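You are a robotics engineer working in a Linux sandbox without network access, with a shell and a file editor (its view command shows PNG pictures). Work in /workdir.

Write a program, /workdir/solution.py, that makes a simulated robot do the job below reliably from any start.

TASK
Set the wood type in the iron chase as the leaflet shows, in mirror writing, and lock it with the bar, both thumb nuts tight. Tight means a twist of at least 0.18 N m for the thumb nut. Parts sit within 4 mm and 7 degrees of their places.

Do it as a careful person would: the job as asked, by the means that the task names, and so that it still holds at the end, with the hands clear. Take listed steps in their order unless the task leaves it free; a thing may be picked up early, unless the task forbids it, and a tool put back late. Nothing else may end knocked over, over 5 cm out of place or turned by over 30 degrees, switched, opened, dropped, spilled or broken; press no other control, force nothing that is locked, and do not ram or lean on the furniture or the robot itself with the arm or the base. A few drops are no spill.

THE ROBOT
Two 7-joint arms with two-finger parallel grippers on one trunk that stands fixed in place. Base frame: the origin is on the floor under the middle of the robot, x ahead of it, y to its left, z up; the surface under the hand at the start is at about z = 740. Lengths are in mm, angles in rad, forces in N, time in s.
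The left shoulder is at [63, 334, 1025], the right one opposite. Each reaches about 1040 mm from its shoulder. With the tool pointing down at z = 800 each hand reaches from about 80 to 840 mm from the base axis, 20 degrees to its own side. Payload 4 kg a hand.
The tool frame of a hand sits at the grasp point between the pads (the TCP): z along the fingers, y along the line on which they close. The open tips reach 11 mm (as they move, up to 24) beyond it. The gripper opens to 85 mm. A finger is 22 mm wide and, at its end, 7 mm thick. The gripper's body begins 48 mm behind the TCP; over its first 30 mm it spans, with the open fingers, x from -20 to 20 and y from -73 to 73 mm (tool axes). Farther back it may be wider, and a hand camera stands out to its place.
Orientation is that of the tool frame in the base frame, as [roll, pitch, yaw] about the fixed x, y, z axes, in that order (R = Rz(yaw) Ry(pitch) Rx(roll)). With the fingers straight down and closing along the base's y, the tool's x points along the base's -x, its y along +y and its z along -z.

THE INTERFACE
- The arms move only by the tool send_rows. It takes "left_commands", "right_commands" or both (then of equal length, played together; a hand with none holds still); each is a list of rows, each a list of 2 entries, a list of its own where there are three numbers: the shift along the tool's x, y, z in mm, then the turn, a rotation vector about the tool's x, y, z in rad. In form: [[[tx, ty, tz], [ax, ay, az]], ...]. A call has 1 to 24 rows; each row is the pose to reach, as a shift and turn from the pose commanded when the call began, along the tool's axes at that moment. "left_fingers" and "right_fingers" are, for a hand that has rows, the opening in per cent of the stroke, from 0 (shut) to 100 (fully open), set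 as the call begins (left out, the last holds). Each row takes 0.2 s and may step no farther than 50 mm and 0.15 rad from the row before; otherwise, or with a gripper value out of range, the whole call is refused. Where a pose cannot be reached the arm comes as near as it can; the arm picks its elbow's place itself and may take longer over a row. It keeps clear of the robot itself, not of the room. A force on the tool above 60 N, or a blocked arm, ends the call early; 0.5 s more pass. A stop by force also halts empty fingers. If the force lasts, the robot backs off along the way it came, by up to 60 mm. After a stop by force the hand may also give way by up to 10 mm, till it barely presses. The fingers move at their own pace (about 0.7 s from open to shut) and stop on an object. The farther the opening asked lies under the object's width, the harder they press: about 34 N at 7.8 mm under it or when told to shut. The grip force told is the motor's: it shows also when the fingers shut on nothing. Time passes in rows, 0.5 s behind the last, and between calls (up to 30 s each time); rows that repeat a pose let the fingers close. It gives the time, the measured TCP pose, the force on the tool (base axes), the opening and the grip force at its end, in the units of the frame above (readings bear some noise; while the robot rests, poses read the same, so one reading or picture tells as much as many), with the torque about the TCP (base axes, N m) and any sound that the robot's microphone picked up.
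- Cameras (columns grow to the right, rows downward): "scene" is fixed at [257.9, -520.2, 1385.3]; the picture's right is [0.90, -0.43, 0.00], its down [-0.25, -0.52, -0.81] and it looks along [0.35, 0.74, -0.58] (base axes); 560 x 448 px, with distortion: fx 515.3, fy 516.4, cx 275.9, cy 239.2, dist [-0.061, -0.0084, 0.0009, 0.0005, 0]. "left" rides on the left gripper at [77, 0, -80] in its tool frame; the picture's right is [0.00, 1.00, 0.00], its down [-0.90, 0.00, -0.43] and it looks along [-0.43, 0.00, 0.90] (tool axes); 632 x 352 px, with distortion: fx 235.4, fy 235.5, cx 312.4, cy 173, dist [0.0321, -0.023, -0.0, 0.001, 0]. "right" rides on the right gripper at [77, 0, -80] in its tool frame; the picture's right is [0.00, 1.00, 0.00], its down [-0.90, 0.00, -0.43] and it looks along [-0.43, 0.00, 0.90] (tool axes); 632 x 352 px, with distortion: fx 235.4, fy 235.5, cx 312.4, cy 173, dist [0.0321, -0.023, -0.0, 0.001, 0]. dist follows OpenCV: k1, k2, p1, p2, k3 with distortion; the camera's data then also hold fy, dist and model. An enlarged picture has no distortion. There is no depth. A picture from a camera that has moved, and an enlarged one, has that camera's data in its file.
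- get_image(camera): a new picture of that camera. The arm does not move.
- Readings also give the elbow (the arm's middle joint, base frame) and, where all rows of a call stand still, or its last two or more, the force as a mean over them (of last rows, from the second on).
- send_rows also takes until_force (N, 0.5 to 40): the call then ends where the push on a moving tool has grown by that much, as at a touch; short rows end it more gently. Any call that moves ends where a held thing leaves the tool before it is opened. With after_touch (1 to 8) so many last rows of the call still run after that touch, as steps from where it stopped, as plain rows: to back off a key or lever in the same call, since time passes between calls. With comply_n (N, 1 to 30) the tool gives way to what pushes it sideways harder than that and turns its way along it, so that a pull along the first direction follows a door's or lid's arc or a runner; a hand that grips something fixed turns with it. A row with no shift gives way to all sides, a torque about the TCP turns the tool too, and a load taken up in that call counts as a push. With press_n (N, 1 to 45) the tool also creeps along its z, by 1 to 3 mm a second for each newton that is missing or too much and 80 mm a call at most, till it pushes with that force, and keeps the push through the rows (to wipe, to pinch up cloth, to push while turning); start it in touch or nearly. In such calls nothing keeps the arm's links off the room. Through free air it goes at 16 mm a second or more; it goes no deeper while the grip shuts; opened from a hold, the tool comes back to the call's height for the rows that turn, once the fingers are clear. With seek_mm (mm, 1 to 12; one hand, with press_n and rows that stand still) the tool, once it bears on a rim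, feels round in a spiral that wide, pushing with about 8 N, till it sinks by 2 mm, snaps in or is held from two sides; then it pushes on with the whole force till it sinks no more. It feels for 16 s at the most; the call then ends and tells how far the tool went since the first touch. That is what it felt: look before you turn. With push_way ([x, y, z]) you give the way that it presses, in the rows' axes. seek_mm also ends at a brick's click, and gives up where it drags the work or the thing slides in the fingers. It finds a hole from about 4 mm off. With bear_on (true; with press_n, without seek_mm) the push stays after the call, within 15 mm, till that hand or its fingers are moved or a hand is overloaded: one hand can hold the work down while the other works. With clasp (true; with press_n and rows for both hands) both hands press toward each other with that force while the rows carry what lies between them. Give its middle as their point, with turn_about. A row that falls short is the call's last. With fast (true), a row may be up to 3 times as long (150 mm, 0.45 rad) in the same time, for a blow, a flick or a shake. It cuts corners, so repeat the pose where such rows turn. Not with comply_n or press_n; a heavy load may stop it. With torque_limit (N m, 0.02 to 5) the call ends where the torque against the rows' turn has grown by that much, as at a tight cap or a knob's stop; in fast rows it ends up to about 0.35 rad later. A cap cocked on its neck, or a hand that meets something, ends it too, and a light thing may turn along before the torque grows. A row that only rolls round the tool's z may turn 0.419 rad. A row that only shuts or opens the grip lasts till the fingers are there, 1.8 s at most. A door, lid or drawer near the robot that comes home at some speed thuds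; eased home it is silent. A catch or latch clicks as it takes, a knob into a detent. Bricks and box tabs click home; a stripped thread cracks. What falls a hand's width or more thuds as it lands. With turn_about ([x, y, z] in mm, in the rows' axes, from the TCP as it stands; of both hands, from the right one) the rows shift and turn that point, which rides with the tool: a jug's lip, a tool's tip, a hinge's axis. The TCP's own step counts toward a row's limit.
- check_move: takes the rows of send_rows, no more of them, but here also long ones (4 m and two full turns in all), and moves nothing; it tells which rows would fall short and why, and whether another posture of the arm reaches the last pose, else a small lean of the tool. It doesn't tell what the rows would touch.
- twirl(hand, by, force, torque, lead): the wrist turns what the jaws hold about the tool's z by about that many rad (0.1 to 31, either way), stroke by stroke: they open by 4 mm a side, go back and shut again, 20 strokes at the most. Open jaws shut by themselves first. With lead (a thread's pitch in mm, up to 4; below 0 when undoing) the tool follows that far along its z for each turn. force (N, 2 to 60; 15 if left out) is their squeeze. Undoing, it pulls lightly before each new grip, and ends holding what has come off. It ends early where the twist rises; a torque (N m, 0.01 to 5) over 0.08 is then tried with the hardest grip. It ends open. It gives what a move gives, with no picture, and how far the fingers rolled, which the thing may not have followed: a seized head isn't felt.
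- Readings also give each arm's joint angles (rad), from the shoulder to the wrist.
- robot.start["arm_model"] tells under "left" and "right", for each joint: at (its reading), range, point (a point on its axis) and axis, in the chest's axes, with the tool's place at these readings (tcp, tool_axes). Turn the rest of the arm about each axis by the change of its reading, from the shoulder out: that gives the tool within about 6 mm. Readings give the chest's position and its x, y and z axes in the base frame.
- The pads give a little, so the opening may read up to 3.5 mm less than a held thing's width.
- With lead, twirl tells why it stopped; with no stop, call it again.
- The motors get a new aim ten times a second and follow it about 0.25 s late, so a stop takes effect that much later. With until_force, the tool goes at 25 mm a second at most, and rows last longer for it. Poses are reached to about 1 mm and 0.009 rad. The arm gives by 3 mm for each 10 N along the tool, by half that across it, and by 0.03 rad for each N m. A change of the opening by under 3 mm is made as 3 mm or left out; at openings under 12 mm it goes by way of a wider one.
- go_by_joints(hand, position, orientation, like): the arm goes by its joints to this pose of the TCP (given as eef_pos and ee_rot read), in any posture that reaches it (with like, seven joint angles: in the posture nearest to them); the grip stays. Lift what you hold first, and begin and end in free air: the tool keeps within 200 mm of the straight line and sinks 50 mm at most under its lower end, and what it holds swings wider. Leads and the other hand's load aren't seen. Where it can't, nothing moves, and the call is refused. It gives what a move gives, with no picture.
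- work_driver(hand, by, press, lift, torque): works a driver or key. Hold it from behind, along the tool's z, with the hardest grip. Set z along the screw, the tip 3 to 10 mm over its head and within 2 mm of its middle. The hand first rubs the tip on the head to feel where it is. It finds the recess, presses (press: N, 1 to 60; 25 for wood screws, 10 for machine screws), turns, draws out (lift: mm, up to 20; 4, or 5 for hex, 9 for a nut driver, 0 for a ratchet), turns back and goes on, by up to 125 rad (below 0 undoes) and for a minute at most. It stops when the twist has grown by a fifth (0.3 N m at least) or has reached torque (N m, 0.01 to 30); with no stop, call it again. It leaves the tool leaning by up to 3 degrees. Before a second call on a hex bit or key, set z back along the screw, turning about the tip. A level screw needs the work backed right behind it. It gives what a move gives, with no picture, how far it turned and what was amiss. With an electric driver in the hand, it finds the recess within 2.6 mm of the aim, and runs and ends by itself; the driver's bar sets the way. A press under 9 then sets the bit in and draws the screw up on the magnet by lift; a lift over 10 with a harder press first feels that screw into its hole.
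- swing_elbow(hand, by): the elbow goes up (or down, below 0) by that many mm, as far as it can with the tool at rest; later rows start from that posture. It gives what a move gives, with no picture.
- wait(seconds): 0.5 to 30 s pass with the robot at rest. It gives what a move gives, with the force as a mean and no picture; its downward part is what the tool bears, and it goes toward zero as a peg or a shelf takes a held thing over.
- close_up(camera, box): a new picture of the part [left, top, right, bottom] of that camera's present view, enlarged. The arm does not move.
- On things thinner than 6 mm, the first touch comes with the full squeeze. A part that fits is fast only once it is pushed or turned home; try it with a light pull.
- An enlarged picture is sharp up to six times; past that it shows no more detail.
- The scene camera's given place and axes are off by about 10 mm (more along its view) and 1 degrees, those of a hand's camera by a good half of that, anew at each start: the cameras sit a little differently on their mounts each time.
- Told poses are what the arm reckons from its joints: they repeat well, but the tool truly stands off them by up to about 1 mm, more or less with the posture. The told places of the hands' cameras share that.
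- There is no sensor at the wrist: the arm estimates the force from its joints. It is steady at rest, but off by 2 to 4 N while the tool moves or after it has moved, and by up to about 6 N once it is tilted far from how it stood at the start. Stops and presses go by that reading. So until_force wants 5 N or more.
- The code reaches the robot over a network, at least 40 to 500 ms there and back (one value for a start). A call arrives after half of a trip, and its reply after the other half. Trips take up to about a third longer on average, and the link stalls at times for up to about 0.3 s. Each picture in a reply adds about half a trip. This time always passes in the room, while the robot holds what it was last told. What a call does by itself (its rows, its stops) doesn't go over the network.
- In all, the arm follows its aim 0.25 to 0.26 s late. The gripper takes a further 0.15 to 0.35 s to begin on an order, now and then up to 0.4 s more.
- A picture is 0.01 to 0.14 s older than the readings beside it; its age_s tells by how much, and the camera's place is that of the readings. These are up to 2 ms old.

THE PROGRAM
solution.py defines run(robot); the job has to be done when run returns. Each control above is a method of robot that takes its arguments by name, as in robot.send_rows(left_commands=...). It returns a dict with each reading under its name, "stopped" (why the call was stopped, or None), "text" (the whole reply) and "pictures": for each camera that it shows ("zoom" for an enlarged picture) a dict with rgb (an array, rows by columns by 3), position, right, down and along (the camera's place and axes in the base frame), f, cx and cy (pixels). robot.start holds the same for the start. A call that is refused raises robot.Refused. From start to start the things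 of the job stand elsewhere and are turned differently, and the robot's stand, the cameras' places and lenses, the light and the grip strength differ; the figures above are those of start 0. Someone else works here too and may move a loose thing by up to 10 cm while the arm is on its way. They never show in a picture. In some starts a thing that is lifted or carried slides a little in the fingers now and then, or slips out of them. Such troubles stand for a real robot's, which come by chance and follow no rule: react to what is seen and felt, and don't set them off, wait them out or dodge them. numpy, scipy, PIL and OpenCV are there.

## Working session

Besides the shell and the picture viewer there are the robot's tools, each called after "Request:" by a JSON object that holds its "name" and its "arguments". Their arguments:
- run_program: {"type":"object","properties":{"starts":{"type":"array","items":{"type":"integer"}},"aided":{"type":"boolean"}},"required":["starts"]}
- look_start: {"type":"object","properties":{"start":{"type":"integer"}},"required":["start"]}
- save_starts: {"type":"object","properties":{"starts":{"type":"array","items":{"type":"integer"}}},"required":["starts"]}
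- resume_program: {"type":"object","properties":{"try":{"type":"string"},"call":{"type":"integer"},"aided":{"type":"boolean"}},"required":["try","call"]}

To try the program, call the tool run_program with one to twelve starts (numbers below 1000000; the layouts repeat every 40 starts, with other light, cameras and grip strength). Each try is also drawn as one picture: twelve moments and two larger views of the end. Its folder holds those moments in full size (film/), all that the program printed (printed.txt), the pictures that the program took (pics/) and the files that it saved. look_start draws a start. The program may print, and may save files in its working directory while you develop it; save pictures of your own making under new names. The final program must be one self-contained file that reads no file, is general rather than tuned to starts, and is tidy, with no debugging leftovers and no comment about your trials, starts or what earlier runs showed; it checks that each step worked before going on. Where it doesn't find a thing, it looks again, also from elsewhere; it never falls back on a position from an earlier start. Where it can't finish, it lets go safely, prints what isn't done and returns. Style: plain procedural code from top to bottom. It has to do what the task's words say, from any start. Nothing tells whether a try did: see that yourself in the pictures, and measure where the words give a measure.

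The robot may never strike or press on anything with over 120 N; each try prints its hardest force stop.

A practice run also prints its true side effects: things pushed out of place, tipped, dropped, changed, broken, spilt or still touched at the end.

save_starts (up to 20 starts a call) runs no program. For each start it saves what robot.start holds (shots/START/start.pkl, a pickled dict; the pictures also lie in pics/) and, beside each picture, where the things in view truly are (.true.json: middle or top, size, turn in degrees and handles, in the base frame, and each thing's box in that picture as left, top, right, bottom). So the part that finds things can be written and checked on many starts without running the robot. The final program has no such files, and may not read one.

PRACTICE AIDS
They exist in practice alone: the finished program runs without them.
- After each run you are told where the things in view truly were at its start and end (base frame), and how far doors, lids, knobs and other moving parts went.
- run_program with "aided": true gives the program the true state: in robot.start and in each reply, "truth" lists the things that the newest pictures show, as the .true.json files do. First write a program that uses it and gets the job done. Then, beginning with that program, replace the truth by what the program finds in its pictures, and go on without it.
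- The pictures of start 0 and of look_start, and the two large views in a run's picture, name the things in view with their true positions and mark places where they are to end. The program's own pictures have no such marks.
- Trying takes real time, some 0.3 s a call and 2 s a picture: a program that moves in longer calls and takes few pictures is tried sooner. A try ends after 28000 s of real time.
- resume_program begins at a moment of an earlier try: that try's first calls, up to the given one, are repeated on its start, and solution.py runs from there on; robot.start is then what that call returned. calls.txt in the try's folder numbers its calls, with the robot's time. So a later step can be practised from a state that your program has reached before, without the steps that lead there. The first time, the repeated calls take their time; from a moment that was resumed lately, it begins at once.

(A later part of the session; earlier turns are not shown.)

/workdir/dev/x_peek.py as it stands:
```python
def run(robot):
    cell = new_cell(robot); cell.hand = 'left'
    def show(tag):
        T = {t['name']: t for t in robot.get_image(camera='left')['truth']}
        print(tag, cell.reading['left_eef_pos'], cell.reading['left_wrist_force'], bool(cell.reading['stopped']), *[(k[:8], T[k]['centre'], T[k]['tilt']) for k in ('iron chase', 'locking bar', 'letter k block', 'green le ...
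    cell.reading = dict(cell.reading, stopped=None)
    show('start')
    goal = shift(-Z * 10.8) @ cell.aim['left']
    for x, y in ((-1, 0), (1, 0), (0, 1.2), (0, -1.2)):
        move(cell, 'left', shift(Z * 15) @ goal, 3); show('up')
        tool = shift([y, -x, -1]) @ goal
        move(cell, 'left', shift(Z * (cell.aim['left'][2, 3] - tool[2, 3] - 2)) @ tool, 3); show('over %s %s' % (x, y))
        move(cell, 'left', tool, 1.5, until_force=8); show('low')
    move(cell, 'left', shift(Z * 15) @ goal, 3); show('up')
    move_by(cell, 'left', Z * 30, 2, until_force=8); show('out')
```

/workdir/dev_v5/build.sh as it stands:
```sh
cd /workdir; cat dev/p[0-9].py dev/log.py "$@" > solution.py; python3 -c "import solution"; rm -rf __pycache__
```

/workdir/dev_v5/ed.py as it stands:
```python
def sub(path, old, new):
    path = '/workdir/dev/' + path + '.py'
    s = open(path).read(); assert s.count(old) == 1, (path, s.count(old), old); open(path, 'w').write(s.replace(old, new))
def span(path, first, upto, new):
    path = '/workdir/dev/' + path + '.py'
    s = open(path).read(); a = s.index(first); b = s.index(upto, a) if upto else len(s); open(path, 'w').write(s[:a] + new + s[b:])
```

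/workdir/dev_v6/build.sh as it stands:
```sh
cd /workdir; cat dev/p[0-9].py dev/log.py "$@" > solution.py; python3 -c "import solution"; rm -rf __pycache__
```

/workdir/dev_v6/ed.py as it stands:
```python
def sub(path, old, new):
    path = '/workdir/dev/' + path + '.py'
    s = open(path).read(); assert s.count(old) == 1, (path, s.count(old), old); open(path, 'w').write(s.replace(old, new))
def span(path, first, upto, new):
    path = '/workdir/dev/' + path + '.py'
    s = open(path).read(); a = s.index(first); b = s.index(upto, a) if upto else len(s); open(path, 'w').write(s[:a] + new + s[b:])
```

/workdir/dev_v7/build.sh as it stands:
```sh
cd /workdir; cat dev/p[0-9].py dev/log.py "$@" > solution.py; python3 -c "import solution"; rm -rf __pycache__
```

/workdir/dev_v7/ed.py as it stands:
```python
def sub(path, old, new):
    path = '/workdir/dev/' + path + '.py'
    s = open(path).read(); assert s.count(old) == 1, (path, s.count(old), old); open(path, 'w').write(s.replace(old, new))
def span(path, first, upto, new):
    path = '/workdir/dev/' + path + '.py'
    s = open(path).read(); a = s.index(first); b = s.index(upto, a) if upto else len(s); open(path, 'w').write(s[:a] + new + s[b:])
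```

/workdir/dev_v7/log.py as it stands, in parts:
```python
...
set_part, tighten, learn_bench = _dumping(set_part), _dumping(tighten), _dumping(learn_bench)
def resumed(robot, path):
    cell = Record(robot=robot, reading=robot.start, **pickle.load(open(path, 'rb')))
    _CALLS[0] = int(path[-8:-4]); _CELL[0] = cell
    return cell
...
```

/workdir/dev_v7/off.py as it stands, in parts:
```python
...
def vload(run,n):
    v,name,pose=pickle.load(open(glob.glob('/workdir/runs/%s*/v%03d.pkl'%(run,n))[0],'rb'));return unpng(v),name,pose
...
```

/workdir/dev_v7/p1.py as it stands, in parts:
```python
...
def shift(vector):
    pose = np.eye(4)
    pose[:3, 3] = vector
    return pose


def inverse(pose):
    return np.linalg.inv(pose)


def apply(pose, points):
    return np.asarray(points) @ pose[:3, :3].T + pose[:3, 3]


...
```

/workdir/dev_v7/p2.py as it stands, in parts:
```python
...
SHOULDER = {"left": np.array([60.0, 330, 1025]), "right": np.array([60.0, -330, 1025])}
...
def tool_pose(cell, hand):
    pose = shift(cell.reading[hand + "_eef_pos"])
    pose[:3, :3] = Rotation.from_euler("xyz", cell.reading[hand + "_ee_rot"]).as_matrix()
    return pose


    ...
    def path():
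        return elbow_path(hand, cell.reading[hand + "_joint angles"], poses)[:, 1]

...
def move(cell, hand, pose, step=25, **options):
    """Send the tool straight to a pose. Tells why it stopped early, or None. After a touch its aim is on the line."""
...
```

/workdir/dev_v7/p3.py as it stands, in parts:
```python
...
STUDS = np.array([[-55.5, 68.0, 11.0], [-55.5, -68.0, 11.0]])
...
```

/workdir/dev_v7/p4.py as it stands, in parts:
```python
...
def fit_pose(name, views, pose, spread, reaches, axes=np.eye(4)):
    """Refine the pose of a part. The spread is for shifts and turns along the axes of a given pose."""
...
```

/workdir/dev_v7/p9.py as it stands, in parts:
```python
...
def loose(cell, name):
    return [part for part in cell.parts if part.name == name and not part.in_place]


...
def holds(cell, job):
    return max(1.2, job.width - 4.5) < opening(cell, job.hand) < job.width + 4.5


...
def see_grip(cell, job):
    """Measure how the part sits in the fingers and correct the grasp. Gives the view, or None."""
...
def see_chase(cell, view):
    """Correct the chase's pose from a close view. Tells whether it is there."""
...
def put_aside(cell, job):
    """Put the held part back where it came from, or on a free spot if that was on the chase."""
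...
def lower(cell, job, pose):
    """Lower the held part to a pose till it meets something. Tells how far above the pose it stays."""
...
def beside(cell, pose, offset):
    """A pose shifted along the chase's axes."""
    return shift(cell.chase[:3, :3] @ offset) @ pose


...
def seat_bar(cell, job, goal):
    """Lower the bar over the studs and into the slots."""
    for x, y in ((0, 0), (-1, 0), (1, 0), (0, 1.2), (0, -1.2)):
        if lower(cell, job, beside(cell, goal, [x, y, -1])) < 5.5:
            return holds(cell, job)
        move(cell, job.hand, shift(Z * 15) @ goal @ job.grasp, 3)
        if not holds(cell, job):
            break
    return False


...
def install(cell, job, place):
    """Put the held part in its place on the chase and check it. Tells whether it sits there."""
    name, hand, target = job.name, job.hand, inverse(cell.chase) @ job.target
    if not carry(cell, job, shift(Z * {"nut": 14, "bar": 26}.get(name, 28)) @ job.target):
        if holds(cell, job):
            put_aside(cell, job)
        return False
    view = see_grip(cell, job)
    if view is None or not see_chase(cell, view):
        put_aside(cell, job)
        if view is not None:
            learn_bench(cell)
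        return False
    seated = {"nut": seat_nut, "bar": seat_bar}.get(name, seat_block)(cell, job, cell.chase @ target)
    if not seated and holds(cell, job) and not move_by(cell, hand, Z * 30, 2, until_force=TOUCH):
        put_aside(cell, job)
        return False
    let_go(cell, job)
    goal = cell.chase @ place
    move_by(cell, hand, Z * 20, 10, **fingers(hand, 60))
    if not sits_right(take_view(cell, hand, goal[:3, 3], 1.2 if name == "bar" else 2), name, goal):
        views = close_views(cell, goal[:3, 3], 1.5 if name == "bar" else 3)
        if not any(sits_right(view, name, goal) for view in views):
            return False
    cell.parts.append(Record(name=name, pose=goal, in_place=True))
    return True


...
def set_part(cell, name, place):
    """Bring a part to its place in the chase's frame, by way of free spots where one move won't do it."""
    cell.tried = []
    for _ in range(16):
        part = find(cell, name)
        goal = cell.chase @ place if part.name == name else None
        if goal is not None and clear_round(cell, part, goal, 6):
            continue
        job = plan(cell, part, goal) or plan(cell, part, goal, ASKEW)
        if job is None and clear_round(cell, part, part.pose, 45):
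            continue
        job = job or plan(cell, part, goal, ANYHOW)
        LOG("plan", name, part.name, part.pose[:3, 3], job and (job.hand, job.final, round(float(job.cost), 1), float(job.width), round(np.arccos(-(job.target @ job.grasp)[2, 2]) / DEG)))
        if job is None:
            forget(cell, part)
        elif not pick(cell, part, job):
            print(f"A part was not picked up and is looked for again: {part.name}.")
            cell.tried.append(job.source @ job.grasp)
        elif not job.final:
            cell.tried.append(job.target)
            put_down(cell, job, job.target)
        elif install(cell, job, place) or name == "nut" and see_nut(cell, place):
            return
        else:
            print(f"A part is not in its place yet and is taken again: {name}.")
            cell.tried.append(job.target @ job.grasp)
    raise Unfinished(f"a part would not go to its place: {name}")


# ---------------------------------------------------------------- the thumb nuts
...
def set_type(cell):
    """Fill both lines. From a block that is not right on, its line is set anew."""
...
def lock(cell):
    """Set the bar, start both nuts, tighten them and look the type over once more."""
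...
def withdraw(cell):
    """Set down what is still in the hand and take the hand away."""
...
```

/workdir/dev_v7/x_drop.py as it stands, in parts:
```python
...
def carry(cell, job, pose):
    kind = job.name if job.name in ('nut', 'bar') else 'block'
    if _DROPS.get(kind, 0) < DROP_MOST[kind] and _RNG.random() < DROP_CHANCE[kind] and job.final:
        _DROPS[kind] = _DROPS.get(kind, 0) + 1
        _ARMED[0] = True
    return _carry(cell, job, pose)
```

```bash
cd /workdir && sed -i "s#cell = new_cell(robot); cell.hand = 'left'#cell = resumed(robot, '/workdir/runs/054_start30/cell0368.pkl'); cell.hand = 'left'; cell.aim = {h: tool_pose(cell, h) for h in SHOULDER}#" dev/x_peek.py && sh dev/build.sh dev/x_peek.py; cat dev/x_res.py | head -30; cat dev/p6.py
```

```text
def run(robot):
    state, views = pickle.load(open(RESUME, 'rb'))
    cell = Record(robot=robot, reading=robot.start, **state)
    for hand in SHOULDER:
        cell.aim[hand] = tool_pose(cell, hand)
    _CALLS[0] = int(RESUME[-8:-4]); _CELL[0] = cell
    try:
        set_type(cell)
        if RESUME_LOCK: lock(cell)
        print('done')
    except Unfinished as e:
        print(e)
    withdraw(cell)


# ---------------------------------------------------------------- the bench, the chase and the cameras

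MAP_MIDDLE, MAP_HALF, MAP_SCALE = np.array([580.0, 120, 0]), (380, 440), 2
MAP_CORNER = MAP_MIDDLE[:2] - MAP_HALF
TABLE_EDGE = 409.0               # from the board's middle, toward the robot
LOOKOUTS = [np.array([x, y, TABLE]) for x, row in ((390, (350, 120, -110)), (590, (-110, 120, 350)),
                                                   (770, (350, 120, -110))) for y in row]
LOOKOUT_SHIFTS = [[0, 0, 0], [-40, 50, 20], [30, -50, 40]]


def overview(cell, offset):
    return [view for point in LOOKOUTS for view in look(cell, "left", point + offset, Z * 410, 1.6)]


def blend(layers):
    """The mean of those layers that have a value."""
    seen = np.isfinite(layers).sum(axis=0)
    return np.where(seen, np.nansum(layers, axis=0) / np.maximum(seen, 1), np.nan).astype(np.float32)


def map_layers(views, height):
    return [flatten(view, shift(MAP_MIDDLE + Z * height), MAP_HALF, MAP_SCALE) for view in views]


def map_point(pixel, height):
    return np.r_[MAP_CORNER + np.array(pixel) * MAP_SCALE, height]


def spot_board(views):
    """The pose of the middle of the blue board's top, or None."""
    image = np.nan_to_num(blend(map_layers(views, TABLE + BOARD[2])))
    blue = (blueness(image) > 0.1) & (image[..., 2] > 1.15 * image[..., 1])
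    _, labels, stats, _ = cv2.connectedComponentsWithStats(
        cv2.morphologyEx(blue.astype(np.uint8), cv2.MORPH_OPEN, np.ones((5, 5))))
    areas = stats[1:, cv2.CC_STAT_AREA] * MAP_SCALE ** 2
    if areas.max(initial=0) < 0.5 * BOARD[0] * BOARD[1]:
        return None
    middle, _, angle = cv2.minAreaRect(cv2.findNonZero(np.uint8(labels == areas.argmax() + 1)))
    return flat_pose(map_point(middle, TABLE + BOARD[2]), ((angle + 45) % 90 - 45) * DEG)


def spot_leaflet(views, board):
    """The pose of the left end of the leaflet's foot: where behind the board the wood turns white."""
    tint = blueness(blend(map_layers(views, TABLE)))
    along = np.arange(-400.0, 400, 4)
    span = np.ones(int(LEAFLET_SIZE[1] / 4))
    best = (-np.inf, None)
    for gap, yaw in product(np.arange(14, 110, 1.5), np.arange(-8, 8.1, 1) * DEG):
        foot = board @ flat_pose([BOARD[0] / 2 + gap, 0, -BOARD[2]], yaw)
        points = apply(foot, [Y * along[:, None] + X * side for side in (-3, 3)])
        before, behind = sample(tint, (points[..., :2] - MAP_CORNER) / MAP_SCALE)
        steps = np.convolve(np.nan_to_num(behind - before), span)[:len(along)]
        if steps.max() > best[0]:
            best = (steps.max(), foot @ shift(Y * along[steps.argmax()]))
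    return best[1]


def spot_chase(views, barred):
    """The chase's rough pose, or None: a dark square with two lighter slots, and perhaps the bar across them."""
    height = TABLE + BOARD[2] + CHASE[2]
    image = blend(map_layers(views, height)).max(axis=2)
    image = np.log(np.nan_to_num(image, nan=np.nanmedian(image)) + 25)
    grid = np.dstack(np.meshgrid(*[np.arange(-52, 53) * MAP_SCALE] * 2))
    best = (0.45, None)
    for yaw in np.arange(0, 360 if barred else 180, 3) * DEG:
        x, y = (grid @ turn(Z * yaw)[:2, :2]).transpose(2, 0, 1)
        slots = (abs(x) < SLOT_LENGTH / 2) & (abs(abs(y) - SLOT_Y) < SLOT_WIDTH / 2)
        light = (np.maximum(abs(x), abs(y)) > CHASE[0] / 2) | barred & (abs(x - STUDS[0, 0]) < PLATE[1] / 2)
        pattern = cv2.GaussianBlur(np.float32(np.maximum(0.7 * slots, light)), (0, 0), 1.5)
        _, score, _, corner = cv2.minMaxLoc(cv2.matchTemplate(image, pattern, cv2.TM_CCOEFF_NORMED))
        if score > best[0]:
            best = (score, flat_pose(map_point(np.array(corner) + 52, height), yaw))
    LOG("spot_chase", best[0], best[1] is not None and best[1][:3, 3])
    return best[1]


def with_lettering_below(views, chase):
    """Of the chase's two ways round, the one that has its name below the lower line."""
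    def lettering(pose):
        patches = [flatten(view, pose @ shift([20, -66, 0]), (38, 5), 1).min(axis=2) for view in views]
        return np.median([np.std(np.log(patch + 25)) for patch in patches if np.isfinite(patch).all()] or [0])

    return max((chase, chase @ turn(Z * np.pi)), key=lettering)


def is_set(cell, name):
    return any(part.name == name and part.in_place for part in cell.parts)


def furnish(cell, board, leaflet, chase):
    """List what stands fast, as boxes to keep clear of. Parts that are set go with the chase."""
    depth, _, slant = LEAFLET_SIZE
    for part in cell.parts:
        if part.in_place:
            part.pose = chase @ inverse(cell.chase) @ part.pose
    cell.board, cell.leaflet, cell.chase, cell.wall = board, leaflet, chase, board[1, 3] + WALL_GAP
    cell.fixtures = [(shift([600, 0, TABLE - 100]), (2000, 2000, 200)),
                     (board @ shift(-Z * BOARD[2] / 2), BOARD),
                     (board @ shift([0, -BOARD[1] / 2 - 305, 0]), (BOARD[0], 600, 2 * NEIGHBOUR_HEIGHT)),
                     (board @ shift(Y * (WALL_GAP + 100)), (2000, 200, 2000)),
                     (leaflet @ turn(Y * LEAFLET_LEAN) @ shift([depth / 2, -500, slant / 2]), (depth, 1010, slant))]
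    cell.fixtures += solids("chase", chase)


def fit_mount(cell, hand, views, chase, reaches):
    """Fit the camera's place on the hand and the chase's pose to views from several sides."""
    def mount(values):
        return cell.mount[hand] @ nudge(values[:6])

    def place(values, view):
        return inverse(view.tool @ mount(values)) @ chase @ nudge(values[6:])

    edges = "outside" if any(part.in_place for part in cell.parts) else "chase"
    values, match = fit_edges(edges, views, place, [8, 8, 8, 0.6, 0.6, 0.6, 20, 20, 0, 0, 0, 3], reaches)
    cell.mount[hand] = mount(values)
    for view in views:
        view.camera = view.tool @ cell.mount[hand]
    return chase @ nudge(values[6:]), match


def calibrate(cell, hand):
    """Look at the chase from all round and learn where the hand's camera sits. Gives the chase's pose, or None."""
    chase, views, match = cell.chase, [], 0
    outward = heading(chase[:3, 3] - SHOULDER[hand])
    for offset in [Z * 260] + [direction(outward + angle * DEG) * 110 + Z * 220 for angle in (-65, -135, 180, 135, 65)]:
        views += look(cell, hand, chase[:3, 3], offset, 1.4)
        chase, match = fit_mount(cell, hand, views, chase, [16, 10, 6, 3, 1.5, 1])
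    LOG("calibrated", hand, chase[:3, 3], heading(chase[:3, 0]) / DEG, len(views), match=match)
    return with_lettering_below(views, chase) if match > 0.4 and len(views) > 3 else None


def learn_bench(cell):
    """Find the board, the leaflet and the chase, and calibrate the left camera. Gives the overview."""
    for offset in LOOKOUT_SHIFTS:
        views = overview(cell, offset)
        board, chase = (spot_board(views), spot_chase(views, is_set(cell, "bar"))) if views else (None, None)
        if board is None or chase is None:
            continue
        furnish(cell, board, spot_leaflet(views, board) @ shift(-X * 15), chase)
        chase = calibrate(cell, "left")
        for view in views:
            view.camera = view.tool @ cell.mount["left"]
        board = spot_board(views)
        if board is not None and chase is not None:
            furnish(cell, board, spot_leaflet(views, board), chase)
            return [without(view, finger_shapes(view.tool, STROKE)) for view in views]
    raise Unfinished("the chase on its board was not found")
```

Request:
{"name": "resume_program", "arguments": {"try": "053_start30", "call": 382, "aided": true}}

```text
start 30: the program ran to its end; ended at 693 s after 29 calls; force stops 0; side effects: chase bar is still touched; picture: runs/058_start30/film.png
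truly, at the start (base frame, mm): iron chase middle [635.0, 60.0, 763.0], turned -90.0 degrees; letter t block middle [649.0, 340.0, 752.0], turned -91.0 degrees; letter h block middle [451.0, -102.0, 751.0], turned -104.0 degrees; letter a block middle [763.0, 188.0, 761.0], turned 89.0 degrees; letter n block middle [773.0, 28.0, 761.0], turned 170.0 degrees; letter k block middle [499.0, 127.0, 761.0], turned 103.0 degrees; red leaf block middle [598.0, 179.0, 761.0], turned 119.0 degrees; letter y block middle [707.0, -128.0, 761.0], turned -90.0 degrees; letter o block middle [722.0, 204.0, 761.0], turned 164.0 degrees; letter u block middle [655.0, 248.0, 761.0], turned -36.0 degrees; green leaf block middle [542.0, -107.0, 761.0], turned -143.0 degrees; locking bar middle [378.0, 141.0, 754.0], turned -1.0 degrees; thumb nut middle [428.0, 122.0, 748.0], turned 107.0 degrees; thumb nut middle [432.0, -44.0, 748.0], turned -126.0 degrees; yellow leaf blotter middle [527.0, -263.0, 763.0], turned -90.0 degrees; press lid middle [625.0, -263.0, 767.0], turned -90.0 degrees
truly, at the end (base frame, mm): iron chase middle [635.0, 59.0, 763.0], turned -90.0 degrees; letter t block middle [659.0, 1.0, 769.0], turned -90.0 degrees; letter h block middle [659.0, 22.0, 769.0], turned 90.0 degrees; letter a block middle [659.0, 45.0, 769.0], turned -90.0 degrees; letter n block middle [659.0, 69.0, 769.0], turned 90.0 degrees; letter k block middle [659.0, 97.0, 769.0], turned -90.0 degrees; red leaf block middle [611.0, 3.0, 769.0], turned -90.0 degrees; letter y block middle [611.0, 26.0, 769.0], turned -90.0 degrees; letter o block middle [611.0, 47.0, 769.0], turned 90.0 degrees; letter u block middle [611.0, 68.0, 769.0], turned -90.0 degrees; green leaf block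 middle [611.0, 98.0, 769.0], turned -90.0 degrees; locking bar middle [635.0, 113.0, 817.0], turned -90.0 degrees; thumb nut middle [428.0, 122.0, 748.0], turned 107.0 degrees; thumb nut middle [432.0, -44.0, 748.0], turned -126.0 degrees; blue project board middle [625.0, 60.0, 744.0], turned -90.0 degrees; type leaflet middle [910.0, 66.0, 873.0], turned -89.0 degrees
r k', [659.0, 92.0, 769.0], 3) ('green le', [611.0, 90.0, 770.0], 4)
low [635.5, 115.2, 809.4] [0.6, 0.9, 0.9] True ('iron cha', [635.0, 60.0, 763.0], 0) ('locking ', [636.0, 114.0, 782.0], 0) ('letter k', [659.0, 91.0, 769.0], 0) ('green le', [611.0, 90.0, 769.0], 0)
up [635.1, 114.7, 813.2] [1.3, 2.0, -0.8] False ('iron cha', [635.0, 60.0, 763.0], 0) ('locking ', [635.0, 113.0, 786.0], 0) ('letter k', [659.0, 91.0, 769.0], 1) ('green le', [611.0, 90.0, 770.0], 4)
over 1 0 [635.4, 114.5, 811.8] [0.3, 3.2, 0.5] False ('iron cha', [635.0, 60.0, 763.0], 0) ('locking ', [636.0, 113.0, 785.0], 0) ('letter k', [660.0, 91.0, 769.0], 0) ('green le', [612.0, 89.0, 769.0], 1)
low [636.0, 114.5, 809.9] [0.7, 1.5, 0.8] True ('iron cha', [635.0, 60.0, 763.0], 0) ('locking ', [636.0, 113.0, 783.0], 0) ('letter k', [660.0, 91.0, 769.0], 1) ('green le', [612.0, 89.0, 769.0], 1)
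up [634.8, 114.4, 813.0] [1.0, 1.7, -1.5] False ('iron cha', [635.0, 60.0, 763.0], 0) ('locking ', [635.0, 113.0, 786.0], 0) ('letter k', [659.0, 91.0, 771.0], 4) ('green le', [611.0, 90.0, 771.0], 4)
over 0 1.2 [635.9, 114.8, 810.7] [0.3, 1.9, -1.1] False ('iron cha', [635.0, 60.0, 763.0], 0) ('locking ', [636.0, 113.0, 784.0], 0) ('letter k', [659.0, 91.0, 769.0], 1) ('green le', [611.0, 90.0, 769.0], 3)
low [636.8, 114.6, 809.8] [0.7, 1.3, 0.4] True ('iron cha', [635.0, 60.0, 763.0], 0) ('locking ', [637.0, 113.0, 783.0], 0) ('letter k', [660.0, 91.0, 769.0], 0) ('green le', [612.0, 90.0, 769.0], 1)
up [635.5, 114.4, 813.1] [0.9, 2.3, -1.3] False ('iron cha', [635.0, 60.0, 763.0], 0) ('locking ', [636.0, 113.0, 786.0], 0) ('letter k', [659.0, 92.0, 770.0], 6) ('green le', [611.0, 90.0, 771.0], 7)
over 0 -1.2 [634.4, 114.3, 811.2] [1.6, 1.2, -1.2] False ('iron cha', [635.0, 59.0, 763.0], 0) ('locking ', [634.0, 113.0, 784.0], 0) ('letter k', [659.0, 91.0, 769.0], 1) ('green le', [611.0, 89.0, 769.0], 2)
low [634.1, 114.8, 809.2] [0.4, 1.0, 1.8] True ('iron cha', [635.0, 59.0, 763.0], 0) ('locking ', [635.0, 114.0, 783.0], 0) ('letter k', [659.0, 91.0, 769.0], 0) ('green le', [611.0, 90.0, 769.0], 0)
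up [634.7, 114.7, 813.2] [0.1, 1.2, -0.5] False ('iron cha', [635.0, 59.0, 763.0], 0) ('locking ', [635.0, 113.0, 786.0], 0) ('letter k', [659.0, 92.0, 770.0], 7) ('green le', [611.0, 91.0, 770.0], 8)
out [635.0, 114.1, 843.7] [1.2, 0.3, -2.0] False ('iron cha', [635.0, 59.0, 763.0], 0) ('locking ', [635.0, 113.0, 817.0], 0) ('letter k', [659.0, 97.0, 769.0], 0) ('green le', [611.0, 98.0, 769.0], 0)
```

```bash
cd /workdir && cat dev/p5.py; for f in runs/04[0-9]*/log.txt runs/05[0-4]*/log.txt; do grep -A1 "grip bar" $f | grep " chase " | sed "s#^#$f #"; done | cut -c1-120
```

```text
# ---------------------------------------------------------------- room to move

TRAVEL_HEIGHT = 850.0
LEAFLET_LEAN, LEAFLET_SIZE = 32 * DEG, np.array([200.0, 420, 315])
NEIGHBOUR_HEIGHT = 26.0          # of the things right of the board, above its top
WALL_GAP = 425.0                 # from the board's middle to the wall on its left


@lru_cache(maxsize=64)
def gripper_points(width, play=0):
    """Points on the outside of the gripper and wrist, in the tool's frame; each finger may open by play."""
    tip, inner = finger_tip(width), width / 2 + play
    crank = 0.8 * (1 - 2 * inner / STROKE)
    knuckle = np.array([37 + 31.5 * np.cos(crank) + 4 * np.sin(crank), -86 + 33 * np.sin(crank)])
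    link = np.linspace([inner + 32, tip - 51], knuckle, 4)
    finger = [([-11, width / 2, tip - 22], [11, inner + 7, tip], 5.5),
              ([-7, inner + 7, tip - 37], [7, inner + 13, tip - 6], 8),
              ([-14, inner, tip - 51], [14, inner + 30, tip - 37], 15)]
    body = [([-20, -42, -85], [20, 42, -48], 28), ([-53, -17, -122], [-30, 17, -85], 25),
            ([66, -13, -116], [100, 13, -83], 34), ([35, -45, -165], [80, 45, -135], 45),
            ([-42, -42, -250], [42, 42, -100], 50), ([-48, -48, -355], [48, 48, -265], 96)]
    points = np.vstack([lattice(*piece) for piece in finger] + [np.c_[np.full(4, x), link] for x in (-16, 16)])
    return np.vstack([points, points * [1, -1, 1]] + [lattice(*piece) for piece in body])


def finger_tip(width):
    """How far the tips reach beyond the TCP; they swing on an arc."""
    return np.sqrt(57.15 ** 2 - (width / 2 - 6.2) ** 2) - 33.5


def gaps(points, boxes):
    """The least distance from each set of points to any of the boxes, up to 100; below nought inside."""
    columns = np.ascontiguousarray(points.reshape(-1, 3).T, np.float32)
    least = np.full(columns.shape[1], 100, np.float32)
    for pose, size in boxes:
        into = np.float32(inverse(pose))
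        outside = abs(into[:3, :3] @ columns + into[:3, 3:]) - np.float32(size)[:, None] / 2
        least = np.minimum(least, outside.max(axis=0))
    return least.reshape(points.shape[:-1]).min(axis=-1)


def corners(boxes):
    return np.vstack([apply(pose, np.array(list(product((-0.5, 0.5), repeat=3))) * size) for pose, size in boxes])


def solids(name, pose):
    return [(pose @ middle, size) for middle, size in SOLIDS[name]]


def shapes(parts):
    return [corners(solids(part.name, part.pose)) for part in parts]


def obstacles(cell, but=None):
    return cell.fixtures + [solid for part in cell.parts if part is not but for solid in solids(part.name, part.pose)]


def raised(hand, pose, height):
    """A pose lifted to a height. It leans less there if the wrist needs that."""
    lifted = shift(Z * max(0, height - pose[2, 3])) @ pose
    eased = shift(lifted[:3, 3]) @ turn(-0.2 * swing(-Z, pose[:3, 2])) @ shift(-pose[:3, 3]) @ pose
    return eased if strain(hand, eased) < strain(hand, lifted) == np.inf else lifted


def travel(cell, hand, pose, load=np.zeros((0, 3)), **options):
    """Bring the tool and the points of its load to a pose, above all else. Tells why it stopped early, or None."""
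    start, points = cell.aim[hand], np.vstack([gripper_points(STROKE / 2, STROKE / 4), load])
    for height in TRAVEL_HEIGHT + np.array([0, 30, 60, 100]):
        first, last = raised(hand, start, height), raised(hand, pose, height)
        way = sweep(cell, hand, first, last)
        if gaps(np.array([apply(tool, points) for tool in way]), obstacles(cell)).min() > 12:
            break
    stopped = follow(cell, hand, ([] if np.allclose(start, first) else line(start, first, 25)) + way, **options)
    if stopped == OUT_OF_REACH or not stopped and astray(cell, hand):
        stopped = None if go_elbow_up(cell, hand, last) else stopped or cell.reading["stopped"]
    return stopped or (None if np.allclose(last, pose) else move(cell, hand, pose, 15))


def park(cell, hand):
    """Put a hand out of the way, high up on its own side."""
    travel(cell, hand, flat_pose(PARKED[hand], np.pi) @ FINGERS_DOWN)


def use_hand(cell, hand):
    if cell.hand != hand:
        park(cell, cell.hand)
        cell.hand = hand


def sighting(cell, hand, point, offset):
    """A free tool pose from which the camera shows a point from about this offset, or None."""
    outward, options = unit((point - SHOULDER[hand]) * [1, 1, 0]), []
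    for back, lean, roll in product((0, 30, 60, 100, 150), np.arange(0, 37, 12) * DEG, np.arange(-150, 151, 20) * DEG):
        tool = turn(np.cross(outward, Z) * lean) @ turn(Z * (heading(-outward) + roll)) @ FINGERS_DOWN
        tool = shift(point + offset - outward * back - (tool @ cell.mount[hand])[:3, 3]) @ tool
        ray = apply(inverse(tool @ cell.mount[hand]), point)
        across, down = ray[:2] / ray[2]
        if abs(across) < 0.9 and -0.5 < down < 0.02 and strain(hand, tool) < np.inf:
            twist = abs(joint_angles(hand, tool)[6] - cell.reading[hand + "_joint angles"][6])
            options.append((back / 30 + lean + 0.5 * abs(across) + abs(down + 0.3) + 0.15 * twist, tool))
    points, boxes = gripper_points(STROKE), obstacles(cell)
    options.sort(key=lambda option: option[0])
    return next((tool for _, tool in options if gaps(apply(tool, points), boxes) > 25), None)


def look(cell, hand, point, offset, zoom):
    """Go and take a view of a point. Gives a list, empty where the arm cannot get there."""
    tool = sighting(cell, hand, point, offset)
    if tool is None:
        return []
    use_hand(cell, hand)
    return [] if travel(cell, hand, tool, **fingers(hand, STROKE)) else [take_view(cell, hand, point, zoom)]
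runs/041_start80/log.txt 1055 chase [-0.27 -0.34  0.  ] -0.05 m0.67 #67
runs/041_start82/log.txt 1415 chase [ 0.31 -0.74  0.  ] 0.06 m0.68 #75
runs/041_start83/log.txt 1251 chase [-0.21 -0.08  0.  ] -0.15 m0.81 #68
runs/041_start84/log.txt 749 chase [-0.21 -0.12  0.  ] -0.03 m0.42 #60
runs/041_start85/log.txt 1768 chase [-0.07  0.06  0.  ] 0.01 m0.84 #78
runs/041_start86/log.txt 1613 chase [-0.14  0.05  0.  ] 0.09 m0.74 #79
runs/045_start87/log.txt 748 chase [ 0.21 -0.32  0.  ] 0.03 m0.57 #60
runs/045_start88/log.txt 1556 chase [-0.29  0.74  0.  ] 0.01 m0.76 #78
runs/045_start89/log.txt 1355 chase [0.08 0.31 0.  ] -0.09 m0.83 #74
runs/045_start90/log.txt 1060 chase [0.61 0.72 0.  ] -0.00 m0.80 #68
runs/045_start91/log.txt 805 chase [0.79 0.05 0.  ] 0.05 m0.61 #60
runs/045_start92/log.txt 1673 chase [ 0.58 -0.63  0.  ] -0.05 m0.62 #73
runs/045_start93/log.txt 2524 chase [-0.02 -0.01  0.  ] 0.11 m0.49 #107
runs/045_start94/log.txt 1410 chase [0.34 0.6  0.  ] -0.00 m0.73 #76
runs/047_start100/log.txt 987 chase [0.75 0.43 0.  ] 0.07 m0.71 #68
runs/047_start102/log.txt 1112 chase [-0.13 -0.18  0.  ] 0.02 m0.68 #69
runs/047_start95/log.txt 889 chase [ 0.22 -0.15  0.  ] -0.02 m0.78 #59
runs/047_start96/log.txt 1366 chase [0.14 0.   0.  ] -0.12 m0.49 #76
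runs/047_start97/log.txt 1659 chase [-0.2  -0.12  0.  ] -0.00 m0.73 #92
runs/047_start98/log.txt 1863 chase [-0.15  0.2   0.  ] -0.00 m0.72 #82
runs/047_start99/log.txt 1088 chase [-0.48  0.11  0.  ] -0.17 m0.72 #68
runs/048_start101/log.txt 888 chase [0.   0.33 0.  ] -0.05 m0.98 #20
runs/050_start103/log.txt 953 chase [-0.29  0.16  0.  ] 0.08 m0.76 #63
runs/050_start104/log.txt 1111 chase [ 0.   -0.42  0.  ] 0.14 m0.96 #64
runs/050_start105/log.txt 1083 chase [ 0.04 -0.31  0.  ] -0.01 m0.70 #67
runs/050_start106/log.txt 976 chase [-0.48 -0.54  0.  ] -0.08 m0.82 #66
runs/050_start107/log.txt 1303 chase [ 0.01 -0.05  0.  ] -0.04 m0.83 #70
runs/050_start108/log.txt 1162 chase [ 0.23 -0.15  0.  ] 0.02 m0.67 #64
runs/050_start109/log.txt 1286 chase [-0.    0.85  0.  ] 0.04 m0.44 #76
runs/050_start120/log.txt 1017 chase [-0.1  0.   0. ] -0.26 m0.62 #66
runs/054_start30/log.txt 651 chase [-0.    0.18  0.  ] 0.07 m0.94 #57
```

```bash
cd /workdir && cat > /tmp/a.py <<'EOF'
exec(open('/workdir/dev/off.py').read())
v,name,pose=vload('054_start30',57)
for dx in (-2,0,2):
    p=pose@shift([dx,0,0])
    q,m=fit_pose('chase',[v],p,[2,2,0,0,0,.5],[3.5,2.2,1.4,1])
    print('start off by',dx,'ends off by',apply(inverse(pose),q[:3,3]).round(2),round(m,2))
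EOF
python /tmp/a.py
```

```text
start off by -2 ends off by [-2.    0.01  0.  ] 0.9
start off by 0 ends off by [0.   0.01 0.  ] 0.94
start off by 2 ends off by [2. 0. 0.] 0.91
```

```bash
cd /workdir && cat > /tmp/e.py <<'EOF'
import sys; sys.path.insert(0,'/workdir/dev')
from ed import *
sub('p9','''    """Lower the bar over the studs and into the slots."""
    for x, y in ((0, 0), (-1, 0), (1, 0), (0, 1.2), (0, -1.2)):
        if lower(cell, job, beside(cell, goal, [x, y, -1])) < 5.5:
            return holds(cell, job)
        move(cell, job.hand, shift(Z * 15) @ goal @ job.grasp, 3)
''','''    """Lower the bar over the studs and into the slots. It rises away from the type, so as not to drag that up."""
    for x, y in ((0, 0), (-1.2, 0), (-2.4, 0), (1.2, 0), (0, 1.2), (0, -1.2)):
        if lower(cell, job, beside(cell, goal, [x, y, -1])) < 5.5:
            return holds(cell, job)
        move(cell, job.hand, beside(cell, goal, [-4, 0, 15]) @ job.grasp, 3)
''')
sub('p9','''    if not carry(cell, job, shift(Z * {"nut": 14, "bar": 26}.get(name, 28)) @ job.target):
        if holds(cell, job):
            put_aside(cell, job)
        return False
    view = see_grip(cell, job)
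    if view is None or not see_chase(cell, view):
        put_aside(cell, job)
        if view is not None:
            learn_bench(cell)
        return False
''','''    for height in {"nut": [14], "bar": [85, 26]}.get(name, [28]):      # low down, the bar hides the chase's edge
        if not carry(cell, job, shift(Z * height) @ cell.chase @ target):
            if holds(cell, job):
                put_aside(cell, job)
            return False
        view = see_grip(cell, job)
        if view is None or not see_chase(cell, view):
            put_aside(cell, job)
            if view is not None:
                learn_bench(cell)
            return False
''')
sub('p9','''            cell.tried.append(job.target @ job.grasp)
    raise''','''            cell.tried.append(job.target @ job.grasp)
            if name == "bar" and loose(cell, name):      # a block may have shifted into its way
                set_type(cell)
    raise''')
EOF
python /tmp/e.py; cat dev/p8.py | sed -n 1,200p; grep -n "def inspect_bar" -A22 dev/p7.py; grep -n "def survey" -A45 dev/p7.py; grep -n "def note" -A25 dev/p7.py
```

```text
# ---------------------------------------------------------------- choosing how to hold and where to put down

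PLAY = 4.0                       # between an open finger and the part
LEAST_GAP = 1.5
STEEPEST = 55 * DEG
STROKE_TURN = 70 * DEG           # a nut must take this much turning before it is let go
# How far a grasp may be off square where room is short. The closing fingers then set the part straight.
SQUARELY = [np.eye(4)]
ASKEW = [shift(Z * 20) @ turn(axis * 10 * DEG) @ shift(-Z * 20) for axis in (X, -X, Z, -Z)]
ANYHOW = [shift(Z * 20) @ turn(axis * angle * DEG) @ shift(-Z * back)
          for axis, angle, back in product((X, -X, Z, -Z), (5, 22, 40), (20, 24))]
# How a nut and the bar may be put down. The odd angles are steps on the way back to upright.
LIES = {"nut": [turn(Y * angle * DEG) for angle in (0, 90, 105, 180)],
        "bar": [turn(X * angle * DEG) for angle in (0, 20, -20, 90, -90, 112.5, -112.5, 180)]}


def grasps_round(axis, middle, size, depths, offsets, cost=0):
    """Grasps on a box that close along an axis, from all round it: (tool in the part's frame, width, cost).

    The middle of the tips lies at a depth beyond the box's middle, and at an offset across the pads.
    """
    square, width, ways = np.eye(4), float(axis @ size), []
    square[:3, :3] = np.c_[np.roll(axis, -1), axis, np.roll(axis, 1)]
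    face = np.array(list(product(np.linspace(-0.47, 0.47, 16), [0], np.linspace(-0.47, 0.47, 16))))
    face = apply(square, face) * size + middle
    for angle, depth, offset in product(np.arange(0, 360, 10) * DEG, depths, offsets):
        tips = shift(middle) @ square @ turn(Y * angle) @ shift([offset, 0, depth])
        x, _, z = apply(inverse(tips), face).T
        touched = np.mean((abs(x) < 11) & (z < 0)) * np.prod(size) / width
        if touched > 55:
            ways += [(tips @ shift(-Z * finger_tip(width)) @ side, width, cost + 170 / touched + 0.03 * abs(offset))
                     for side in CUBE_TURNS[::2]]
    return ways


@lru_cache(maxsize=None)
def grasps(name):
    """All ways to hold a part, without those in which a finger would meet the part itself."""
    if name == "nut":
        middle, head = Z * (NUT_HEIGHT - HEAD_HEIGHT) / 2, np.array([14, 2 * NUT_RADIUS, HEAD_HEIGHT])
        core = np.array([12, 12, NUT_HEIGHT])
        ways = (grasps_round(Y, middle, head, (1, 3, 5), (0,)) + grasps_round(Y, middle, head, (2,), (-9, 9), 2)
                + grasps_round(Z, 0 * Z, core, (1, 3, 5), (0,), 2) + grasps_round(Z, 0 * Z, core, (0, 2), (-8, 8), 4))
    elif name == "bar":
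        handle, sideways = Z * (PLATE[2] + HANDLE[2]) / 2, range(-10, 11, 2)
        tongues = TONGUE + X * 2 * SLOT_Y
        ways = (grasps_round(Y, handle, HANDLE, (0, 2, 4), (0,))
                + grasps_round(X, handle, HANDLE, (-4, -2, 0, 2, 4), sideways)
                + grasps_round(X, -Z * (PLATE[2] + TONGUE[2]) / 2, tongues, (0, 3), (-11, -9, 9, 11), 2)
                + [way for x in (-53, 53) for way in grasps_round(Z, X * x, np.r_[22, PLATE[1:]], (0, 3), (0,), 3)])
    else:
        size = np.array(SOLIDS[name][0][1])
        ways = [way for axis in (X, Y, Z)
                for way in grasps_round(axis, 0 * Z, size, (-6, -3.5, -1.5, 1.5), (-7, -3.5, 0, 3.5, 7))]
    tools, widths, costs = map(np.array, zip(*ways))
    free = hand_gaps(tools, widths + 2 * PLAY, 0, SOLIDS[name]) > LEAST_GAP
    return Record(tools=tools[free], widths=widths[free], costs=costs[free])


def hand_gaps(tools, widths, play, boxes):
    """How much room the gripper has at each of these poses."""
    room = np.zeros(len(tools))
    for width in set(widths):
        these = tools[widths == width]
        points = gripper_points(width, play) @ these[:, :3, :3].transpose(0, 2, 1) + these[:, None, :3, 3]
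        room[widths == width] = gaps(points, boxes)
    return room


def about(pose, angle):
    """The turn about the upright line through a pose, clockwise from above."""
    return shift(pose[:3, 3]) @ turn(-Z * angle) @ shift(-pose[:3, 3])


def close_to(poses, pose):
    turned_alike = (poses[:, :3, :3] * pose[:3, :3]).sum(axis=(1, 2)) > 1 + 2 * np.cos(16 * DEG)
    return turned_alike & (np.linalg.norm(poses[:, :3, 3] - pose[:3, 3], axis=1) < 12)


def grasp_costs(cell, part, pose, stroke=0.0, skew=np.eye(4)):
    """What it costs each hand to hold a part in this pose by each grasp, and to turn it by a stroke."""
    ways = grasps(part.name)
    boxes = [box for box in obstacles(cell, part) if gaps(pose[None, :3, 3], [box]) < 99]
    tools = pose @ ways.tools @ skew
    tilts = np.arccos(np.clip(-tools[:, 2, 2], -1, 1))
    usable = np.flatnonzero(tilts < STEEPEST)
    room = hand_gaps(tools[usable], ways.widths[usable], PLAY, boxes + cell.fixtures[2:5])
    costs = np.full((len(cell.hands), len(tools)), np.inf)
    own = ways.costs + (tilts / (30 * DEG)) ** 2 + sum(0.7 * close_to(tools, tool) for tool in cell.tried)
    for index, gap in zip(usable[room > LEAST_GAP], room[room > LEAST_GAP]):
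        base = own[index] + 0.3 * max(0, 4.5 - gap) + 0.05 * max(0, 10 - gap)
        turned = [about(pose, angle) @ tools[index] for angle in {0, stroke / 2, stroke}]
        costs[:, index] = [base + max(strain(hand, tool) for tool in turned) + (hand != "left") for hand in cell.hands]
    return costs


def alike(name, pose):
    """The poses in which a part looks the same."""
    step = {"nut": 15, "bar": 180, "H": 180, "N": 180, "O": 180}.get(name, 360)
    return [pose @ spin for spin in yawed([np.eye(4)], 360, step)]


def free_spots(cell, part):
    """Level, uncluttered places in front of the robot, the best first."""
    radius, boxes, spots = np.linalg.norm(corners(SOLIDS[part.name]), axis=1).max(), obstacles(cell, part)[2:], []
    for x, y in product(range(380, 601, 15), range(-120, 361, 15)):
        heights = floor_heights(cell, np.array([x, y, 0]), min(radius + 12, 50))
        point = np.array([x, y, heights[0]])
        room = min(gaps(point[None] + Z * 8, boxes), radius + 55) - radius
        if len(heights) == 1 and heights[0] < TABLE + BOARD[2] + 1 and room > 0:
            spots.append((room - 0.05 * np.hypot(x - 480, y - 70), point))
    chosen = []
    for _, point in sorted(spots, key=lambda spot: -spot[0]):
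        if all(np.linalg.norm(point - other) > 70 for other in chosen):
            chosen.append(point)
    return chosen[:3]


def rests(cell, part, spot):
    """The poses in which a part can be put down on a spot, with nothing else under it."""
    faces = LIES.get(part.name, FACE_UP[:5])
    poses = [resting(part.name, attitude, spot, spot[2]) for attitude in yawed(faces, 360, 45)]
    points = np.vstack([apply(middle, lattice(-np.array(size) / 2, np.array(size) / 2, 10))
                        for middle, size in SOLIDS[part.name]])
    boxes = obstacles(cell, part)[1 if spot[2] == TABLE else 2:]
    return [pose for pose in poses if gaps(apply(pose, points) * [1, 1, 0] + Z * (spot[2] + 4), boxes) > 5]


def plan(cell, part, goal, skews=SQUARELY):
    """The first of the cheapest chain of moves that brings a part to its goal, or None.

    With no goal the part is to end upright on a free spot. A move has one hand and one grasp.
    """
    sources = list(product(alike(part.name, part.pose), skews))
    leaving = np.array([grasp_costs(cell, part, pose, skew=skew) for pose, skew in sources])
    if np.isinf(leaving).all():
        return None
    direct, ending = None, None
    if goal is not None:
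        goals = alike(part.name, goal)
        ending = np.array([grasp_costs(cell, part, pose, STROKE_TURN * (part.name == "nut")) for pose in goals])
        if part.name == "bar":   # only in a nearly upright hand do its holes find the studs
            ending[..., -grasps("bar").tools[:, 2, 2] < np.cos(25 * DEG)] = np.inf
        direct = cheapest(part, sources, leaving, goals, ending, True)
    if direct and direct.cost < 9:
        return direct
    for spot in free_spots(cell, part):
        stops = rests(cell, part, spot)
        if not stops:
            continue
        holding = np.array([grasp_costs(cell, part, pose) for pose in stops])
        if goal is None:
            onward = np.array([0 if pose[2, 2] > 0.9 else np.inf for pose in stops])
        else:
            onward = (holding + ending.min(axis=0)).min(axis=(1, 2)) + 2
        for _ in range(3):
            onward = np.minimum(onward, (holding + (holding + onward[:, None, None]).min(axis=0)).min(axis=(1, 2)) + 2)
        onward = onward + sum(2 * close_to(np.array(stops), stop) for stop in cell.tried)
        staged = cheapest(part, sources, leaving, stops, holding + onward[:, None, None], False)
        if staged:
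            return direct if direct and direct.cost < staged.cost else staged
    return direct


def cheapest(part, sources, leaving, targets, arriving, final):
    """The cheapest single move from one of the sources to one of the targets, or None."""
    total = leaving.min(axis=0) + arriving.min(axis=0)
    hand, index = np.unravel_index(total.argmin(), total.shape)
    if total[hand, index] == np.inf:
        return None
    (source, skew), ways = sources[leaving[:, hand, index].argmin()], grasps(part.name)
    return Record(name=part.name, hand=list(SHOULDER)[hand], grasp=ways.tools[index], width=ways.widths[index],
                  source=source, skew=skew, target=targets[arriving[:, hand, index].argmin()], final=final,
                  cost=total[hand, index])
277:def inspect_bar(cell, pose):
278-    """Look closely for the bar near a pose, again if it lies off the middle of the views, and note it."""
279-    for _ in range(3):
280-        point = np.r_[pose[:2, 3], TABLE + 18]
281-        views = close_views(cell, point, 1.8, 250)
282-        if len(views) < 2:
283-            return False
284-        bar = fit_bar(cell, views, point, heading(pose[:3, 0]))
285-        LOG("inspect_bar", point, bar.pose[:3, 3], bar.match)
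286-        pose = bar.pose
287-        if bar.match < 0.18 or np.linalg.norm(pose[:2, 3] - point[:2]) < 15:
288-            break
289-    return bar.match > 0.32 and note(cell, bar)
290-
291-
292-def how_many(cell, names):
293-    return sum(part.name in names for part in cell.parts)
294-
295-
296-def small_parts_known(cell):
297-    return how_many(cell, ["block", *GLYPHS]) >= len(GLYPHS) and how_many(cell, ["nut"]) >= len(STUDS)
298-
299-
300:def survey(cell, views):
301-    """Inspect what stands out in the overview and is not yet known, until all parts are."""
302-    odd = oddness(cell, views)
303-    for _ in range(4):
304-        for shape in shapes(cell.parts):
305-            erase(odd, shape, 9)
306-        score, stripe = oddest(odd, 150, np.arange(0, 180, 3) * DEG)
307-        if how_many(cell, ["bar"]) or score < 0.1 or inspect_bar(cell, stripe):
308-            break
309-        erase(odd, corners([(stripe, PLATE)]), 5)
310-    odd = oddness(cell, views)
311-    for _ in range(30):
312-        for shape in shapes(cell.parts):
313-            erase(odd, shape, 9)
314-        score, spot = oddest(odd, 0, [0])
315-        if score < 0.11 or small_parts_known(cell):
316-            break
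317-        if not inspect(cell, spot[:3, 3]):
318-            erase(odd, corners([(spot, (12, 12, 12))]), 9)
319-    for y, x in [*product((0, -40, 40), (55, 18, -18, -55)), *STUDS[:, 1::-1]]:
320-        if any(part.in_place for part in cell.parts) and not small_parts_known(cell):
321-            inspect(cell, apply(cell.chase, [x, y, 0]), perched=True)
231:def note(cell, part):
232-    """Add a part to those known, in place of an older sighting. Tells whether it is news: not inside another thing."""
233-    if gaps(part.pose[None, :3, 3], obstacles(cell)) < -2.5:
234-        return False
235-    if part.name not in ("nut", "block"):
236-        cell.parts = [known for known in cell.parts if known.name != part.name]
237-    if part.name == "nut":       # round as it is, its y axis is taken level
238-        axis = part.pose[:3, 2]
239-        part.pose = flat_pose(part.pose[:3, 3], heading(axis)) @ turn(Y * np.arctan2(np.hypot(*axis[:2]), axis[2]))
240-    part.in_place = False
241-    cell.parts.append(part)
242-    return True
243-
244-
245-def on_stud(cell, pose):
246-    """Whether a nut in this pose stands upright on a stud, over the bar."""
247-    off = np.linalg.norm((apply(cell.chase, STUDS) - pose[:3, 3])[:, :2], axis=1).min()
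248-    return is_set(cell, "bar") and off < 7 and pose[2, 2] > np.cos(10 * DEG)
249-
250-
251-def inspect(cell, point, perched=False):
252-    """Look closely for a loose block or nut near a point and note it. A perched one lies on or among set parts."""
253-    heights = cell.chase[2, 3] + PERCH_HEIGHTS if perched else floor_heights(cell, point, 30)
254-    point = np.r_[point[:2], (heights if perched else floor_heights(cell, point, 15))[-1] + 10]
255-    views = close_views(cell, point, 3)
256-    if len(views) < 2:
```

```bash
cd /workdir && cat > /tmp/e.py <<'EOF'
import sys; sys.path.insert(0,'/workdir/dev')
from ed import *
sub('p9','''        if lower(cell, job, beside(cell, goal, [x, y, -1])) < 5.5:
            return holds(cell, job)
        move(cell, job.hand, beside(cell, goal, [-4, 0, 15]) @ job.grasp, 3)
''','''        height = lower(cell, job, beside(cell, goal, [x, y, -1]))
        if height < 5.5:
            return holds(cell, job)
        clear = max(height, STUDS[0, 2]) + 2
        for offset in ([x, y, clear], [-4, 0, clear + 2]):
            move(cell, job.hand, beside(cell, goal, offset) @ job.grasp, 3)
''')
EOF
python /tmp/e.py; cat > dev/x_peek.py <<'EOF'
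def run(robot):
    cell = resumed(robot, '/workdir/runs/054_start30/cell0368.pkl'); cell.hand = 'left'; cell.aim = {h: tool_pose(cell, h) for h in SHOULDER}
    try:
        lock(cell); print('done')
    except Unfinished as e:
        print(e)
    withdraw(cell)
EOF
sh dev/build.sh dev/x_peek.py
```

```text
(no output)
```

Request:
{"name": "resume_program", "arguments": {"try": "053_start30", "call": 411}}

```text
start 30: the program ran to its end; ended at 1584 s after 430 calls; force stops 0; side effects: none; picture: runs/059_start30/film.png
truly, at the start (base frame, mm): iron chase middle [635.0, 60.0, 763.0], turned -90.0 degrees; letter t block middle [649.0, 340.0, 752.0], turned -91.0 degrees; letter h block middle [451.0, -102.0, 751.0], turned -104.0 degrees; letter a block middle [763.0, 188.0, 761.0], turned 89.0 degrees; letter n block middle [773.0, 28.0, 761.0], turned 170.0 degrees; letter k block middle [499.0, 127.0, 761.0], turned 103.0 degrees; red leaf block middle [598.0, 179.0, 761.0], turned 119.0 degrees; letter y block middle [707.0, -128.0, 761.0], turned -90.0 degrees; letter o block middle [722.0, 204.0, 761.0], turned 164.0 degrees; letter u block middle [655.0, 248.0, 761.0], turned -36.0 degrees; green leaf block middle [542.0, -107.0, 761.0], turned -143.0 degrees; locking bar middle [378.0, 141.0, 754.0], turned -1.0 degrees; thumb nut middle [428.0, 122.0, 748.0], turned 107.0 degrees; thumb nut middle [432.0, -44.0, 748.0], turned -126.0 degrees; yellow leaf blotter middle [527.0, -263.0, 763.0], turned -90.0 degrees; press lid middle [625.0, -263.0, 767.0], turned -90.0 degrees
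truly, at the end (base frame, mm): iron chase middle [635.0, 59.0, 763.0], turned -90.0 degrees; letter t block middle [659.0, 1.0, 769.0], turned -90.0 degrees; letter h block middle [660.0, 22.0, 769.0], turned 90.0 degrees; letter a block middle [660.0, 45.0, 769.0], turned -90.0 degrees; letter n block middle [659.0, 68.0, 769.0], turned 90.0 degrees; letter k block middle [660.0, 90.0, 769.0], turned -90.0 degrees; red leaf block middle [611.0, 2.0, 769.0], turned -90.0 degrees; letter y block middle [611.0, 25.0, 769.0], turned -90.0 degrees; letter o block middle [611.0, 46.0, 769.0], turned 90.0 degrees; letter u block middle [611.0, 67.0, 769.0], turned -90.0 degrees; green leaf block middle [612.0, 89.0, 769.0], turned -90.0 degrees; locking bar middle [636.0, 115.0, 772.0], turned -90.0 degrees; thumb nut middle [567.0, 114.0, 780.0], turned 141.0 degrees; thumb nut middle [703.0, 114.0, 780.0], turned 169.0 degrees; wing nut middle [530.0, -392.0, 758.0], turned 0.0 degrees; yellow leaf blotter middle [527.0, -263.0, 763.0], turned -90.0 degrees
A part is not in its place yet and is taken again: bar.
done
```

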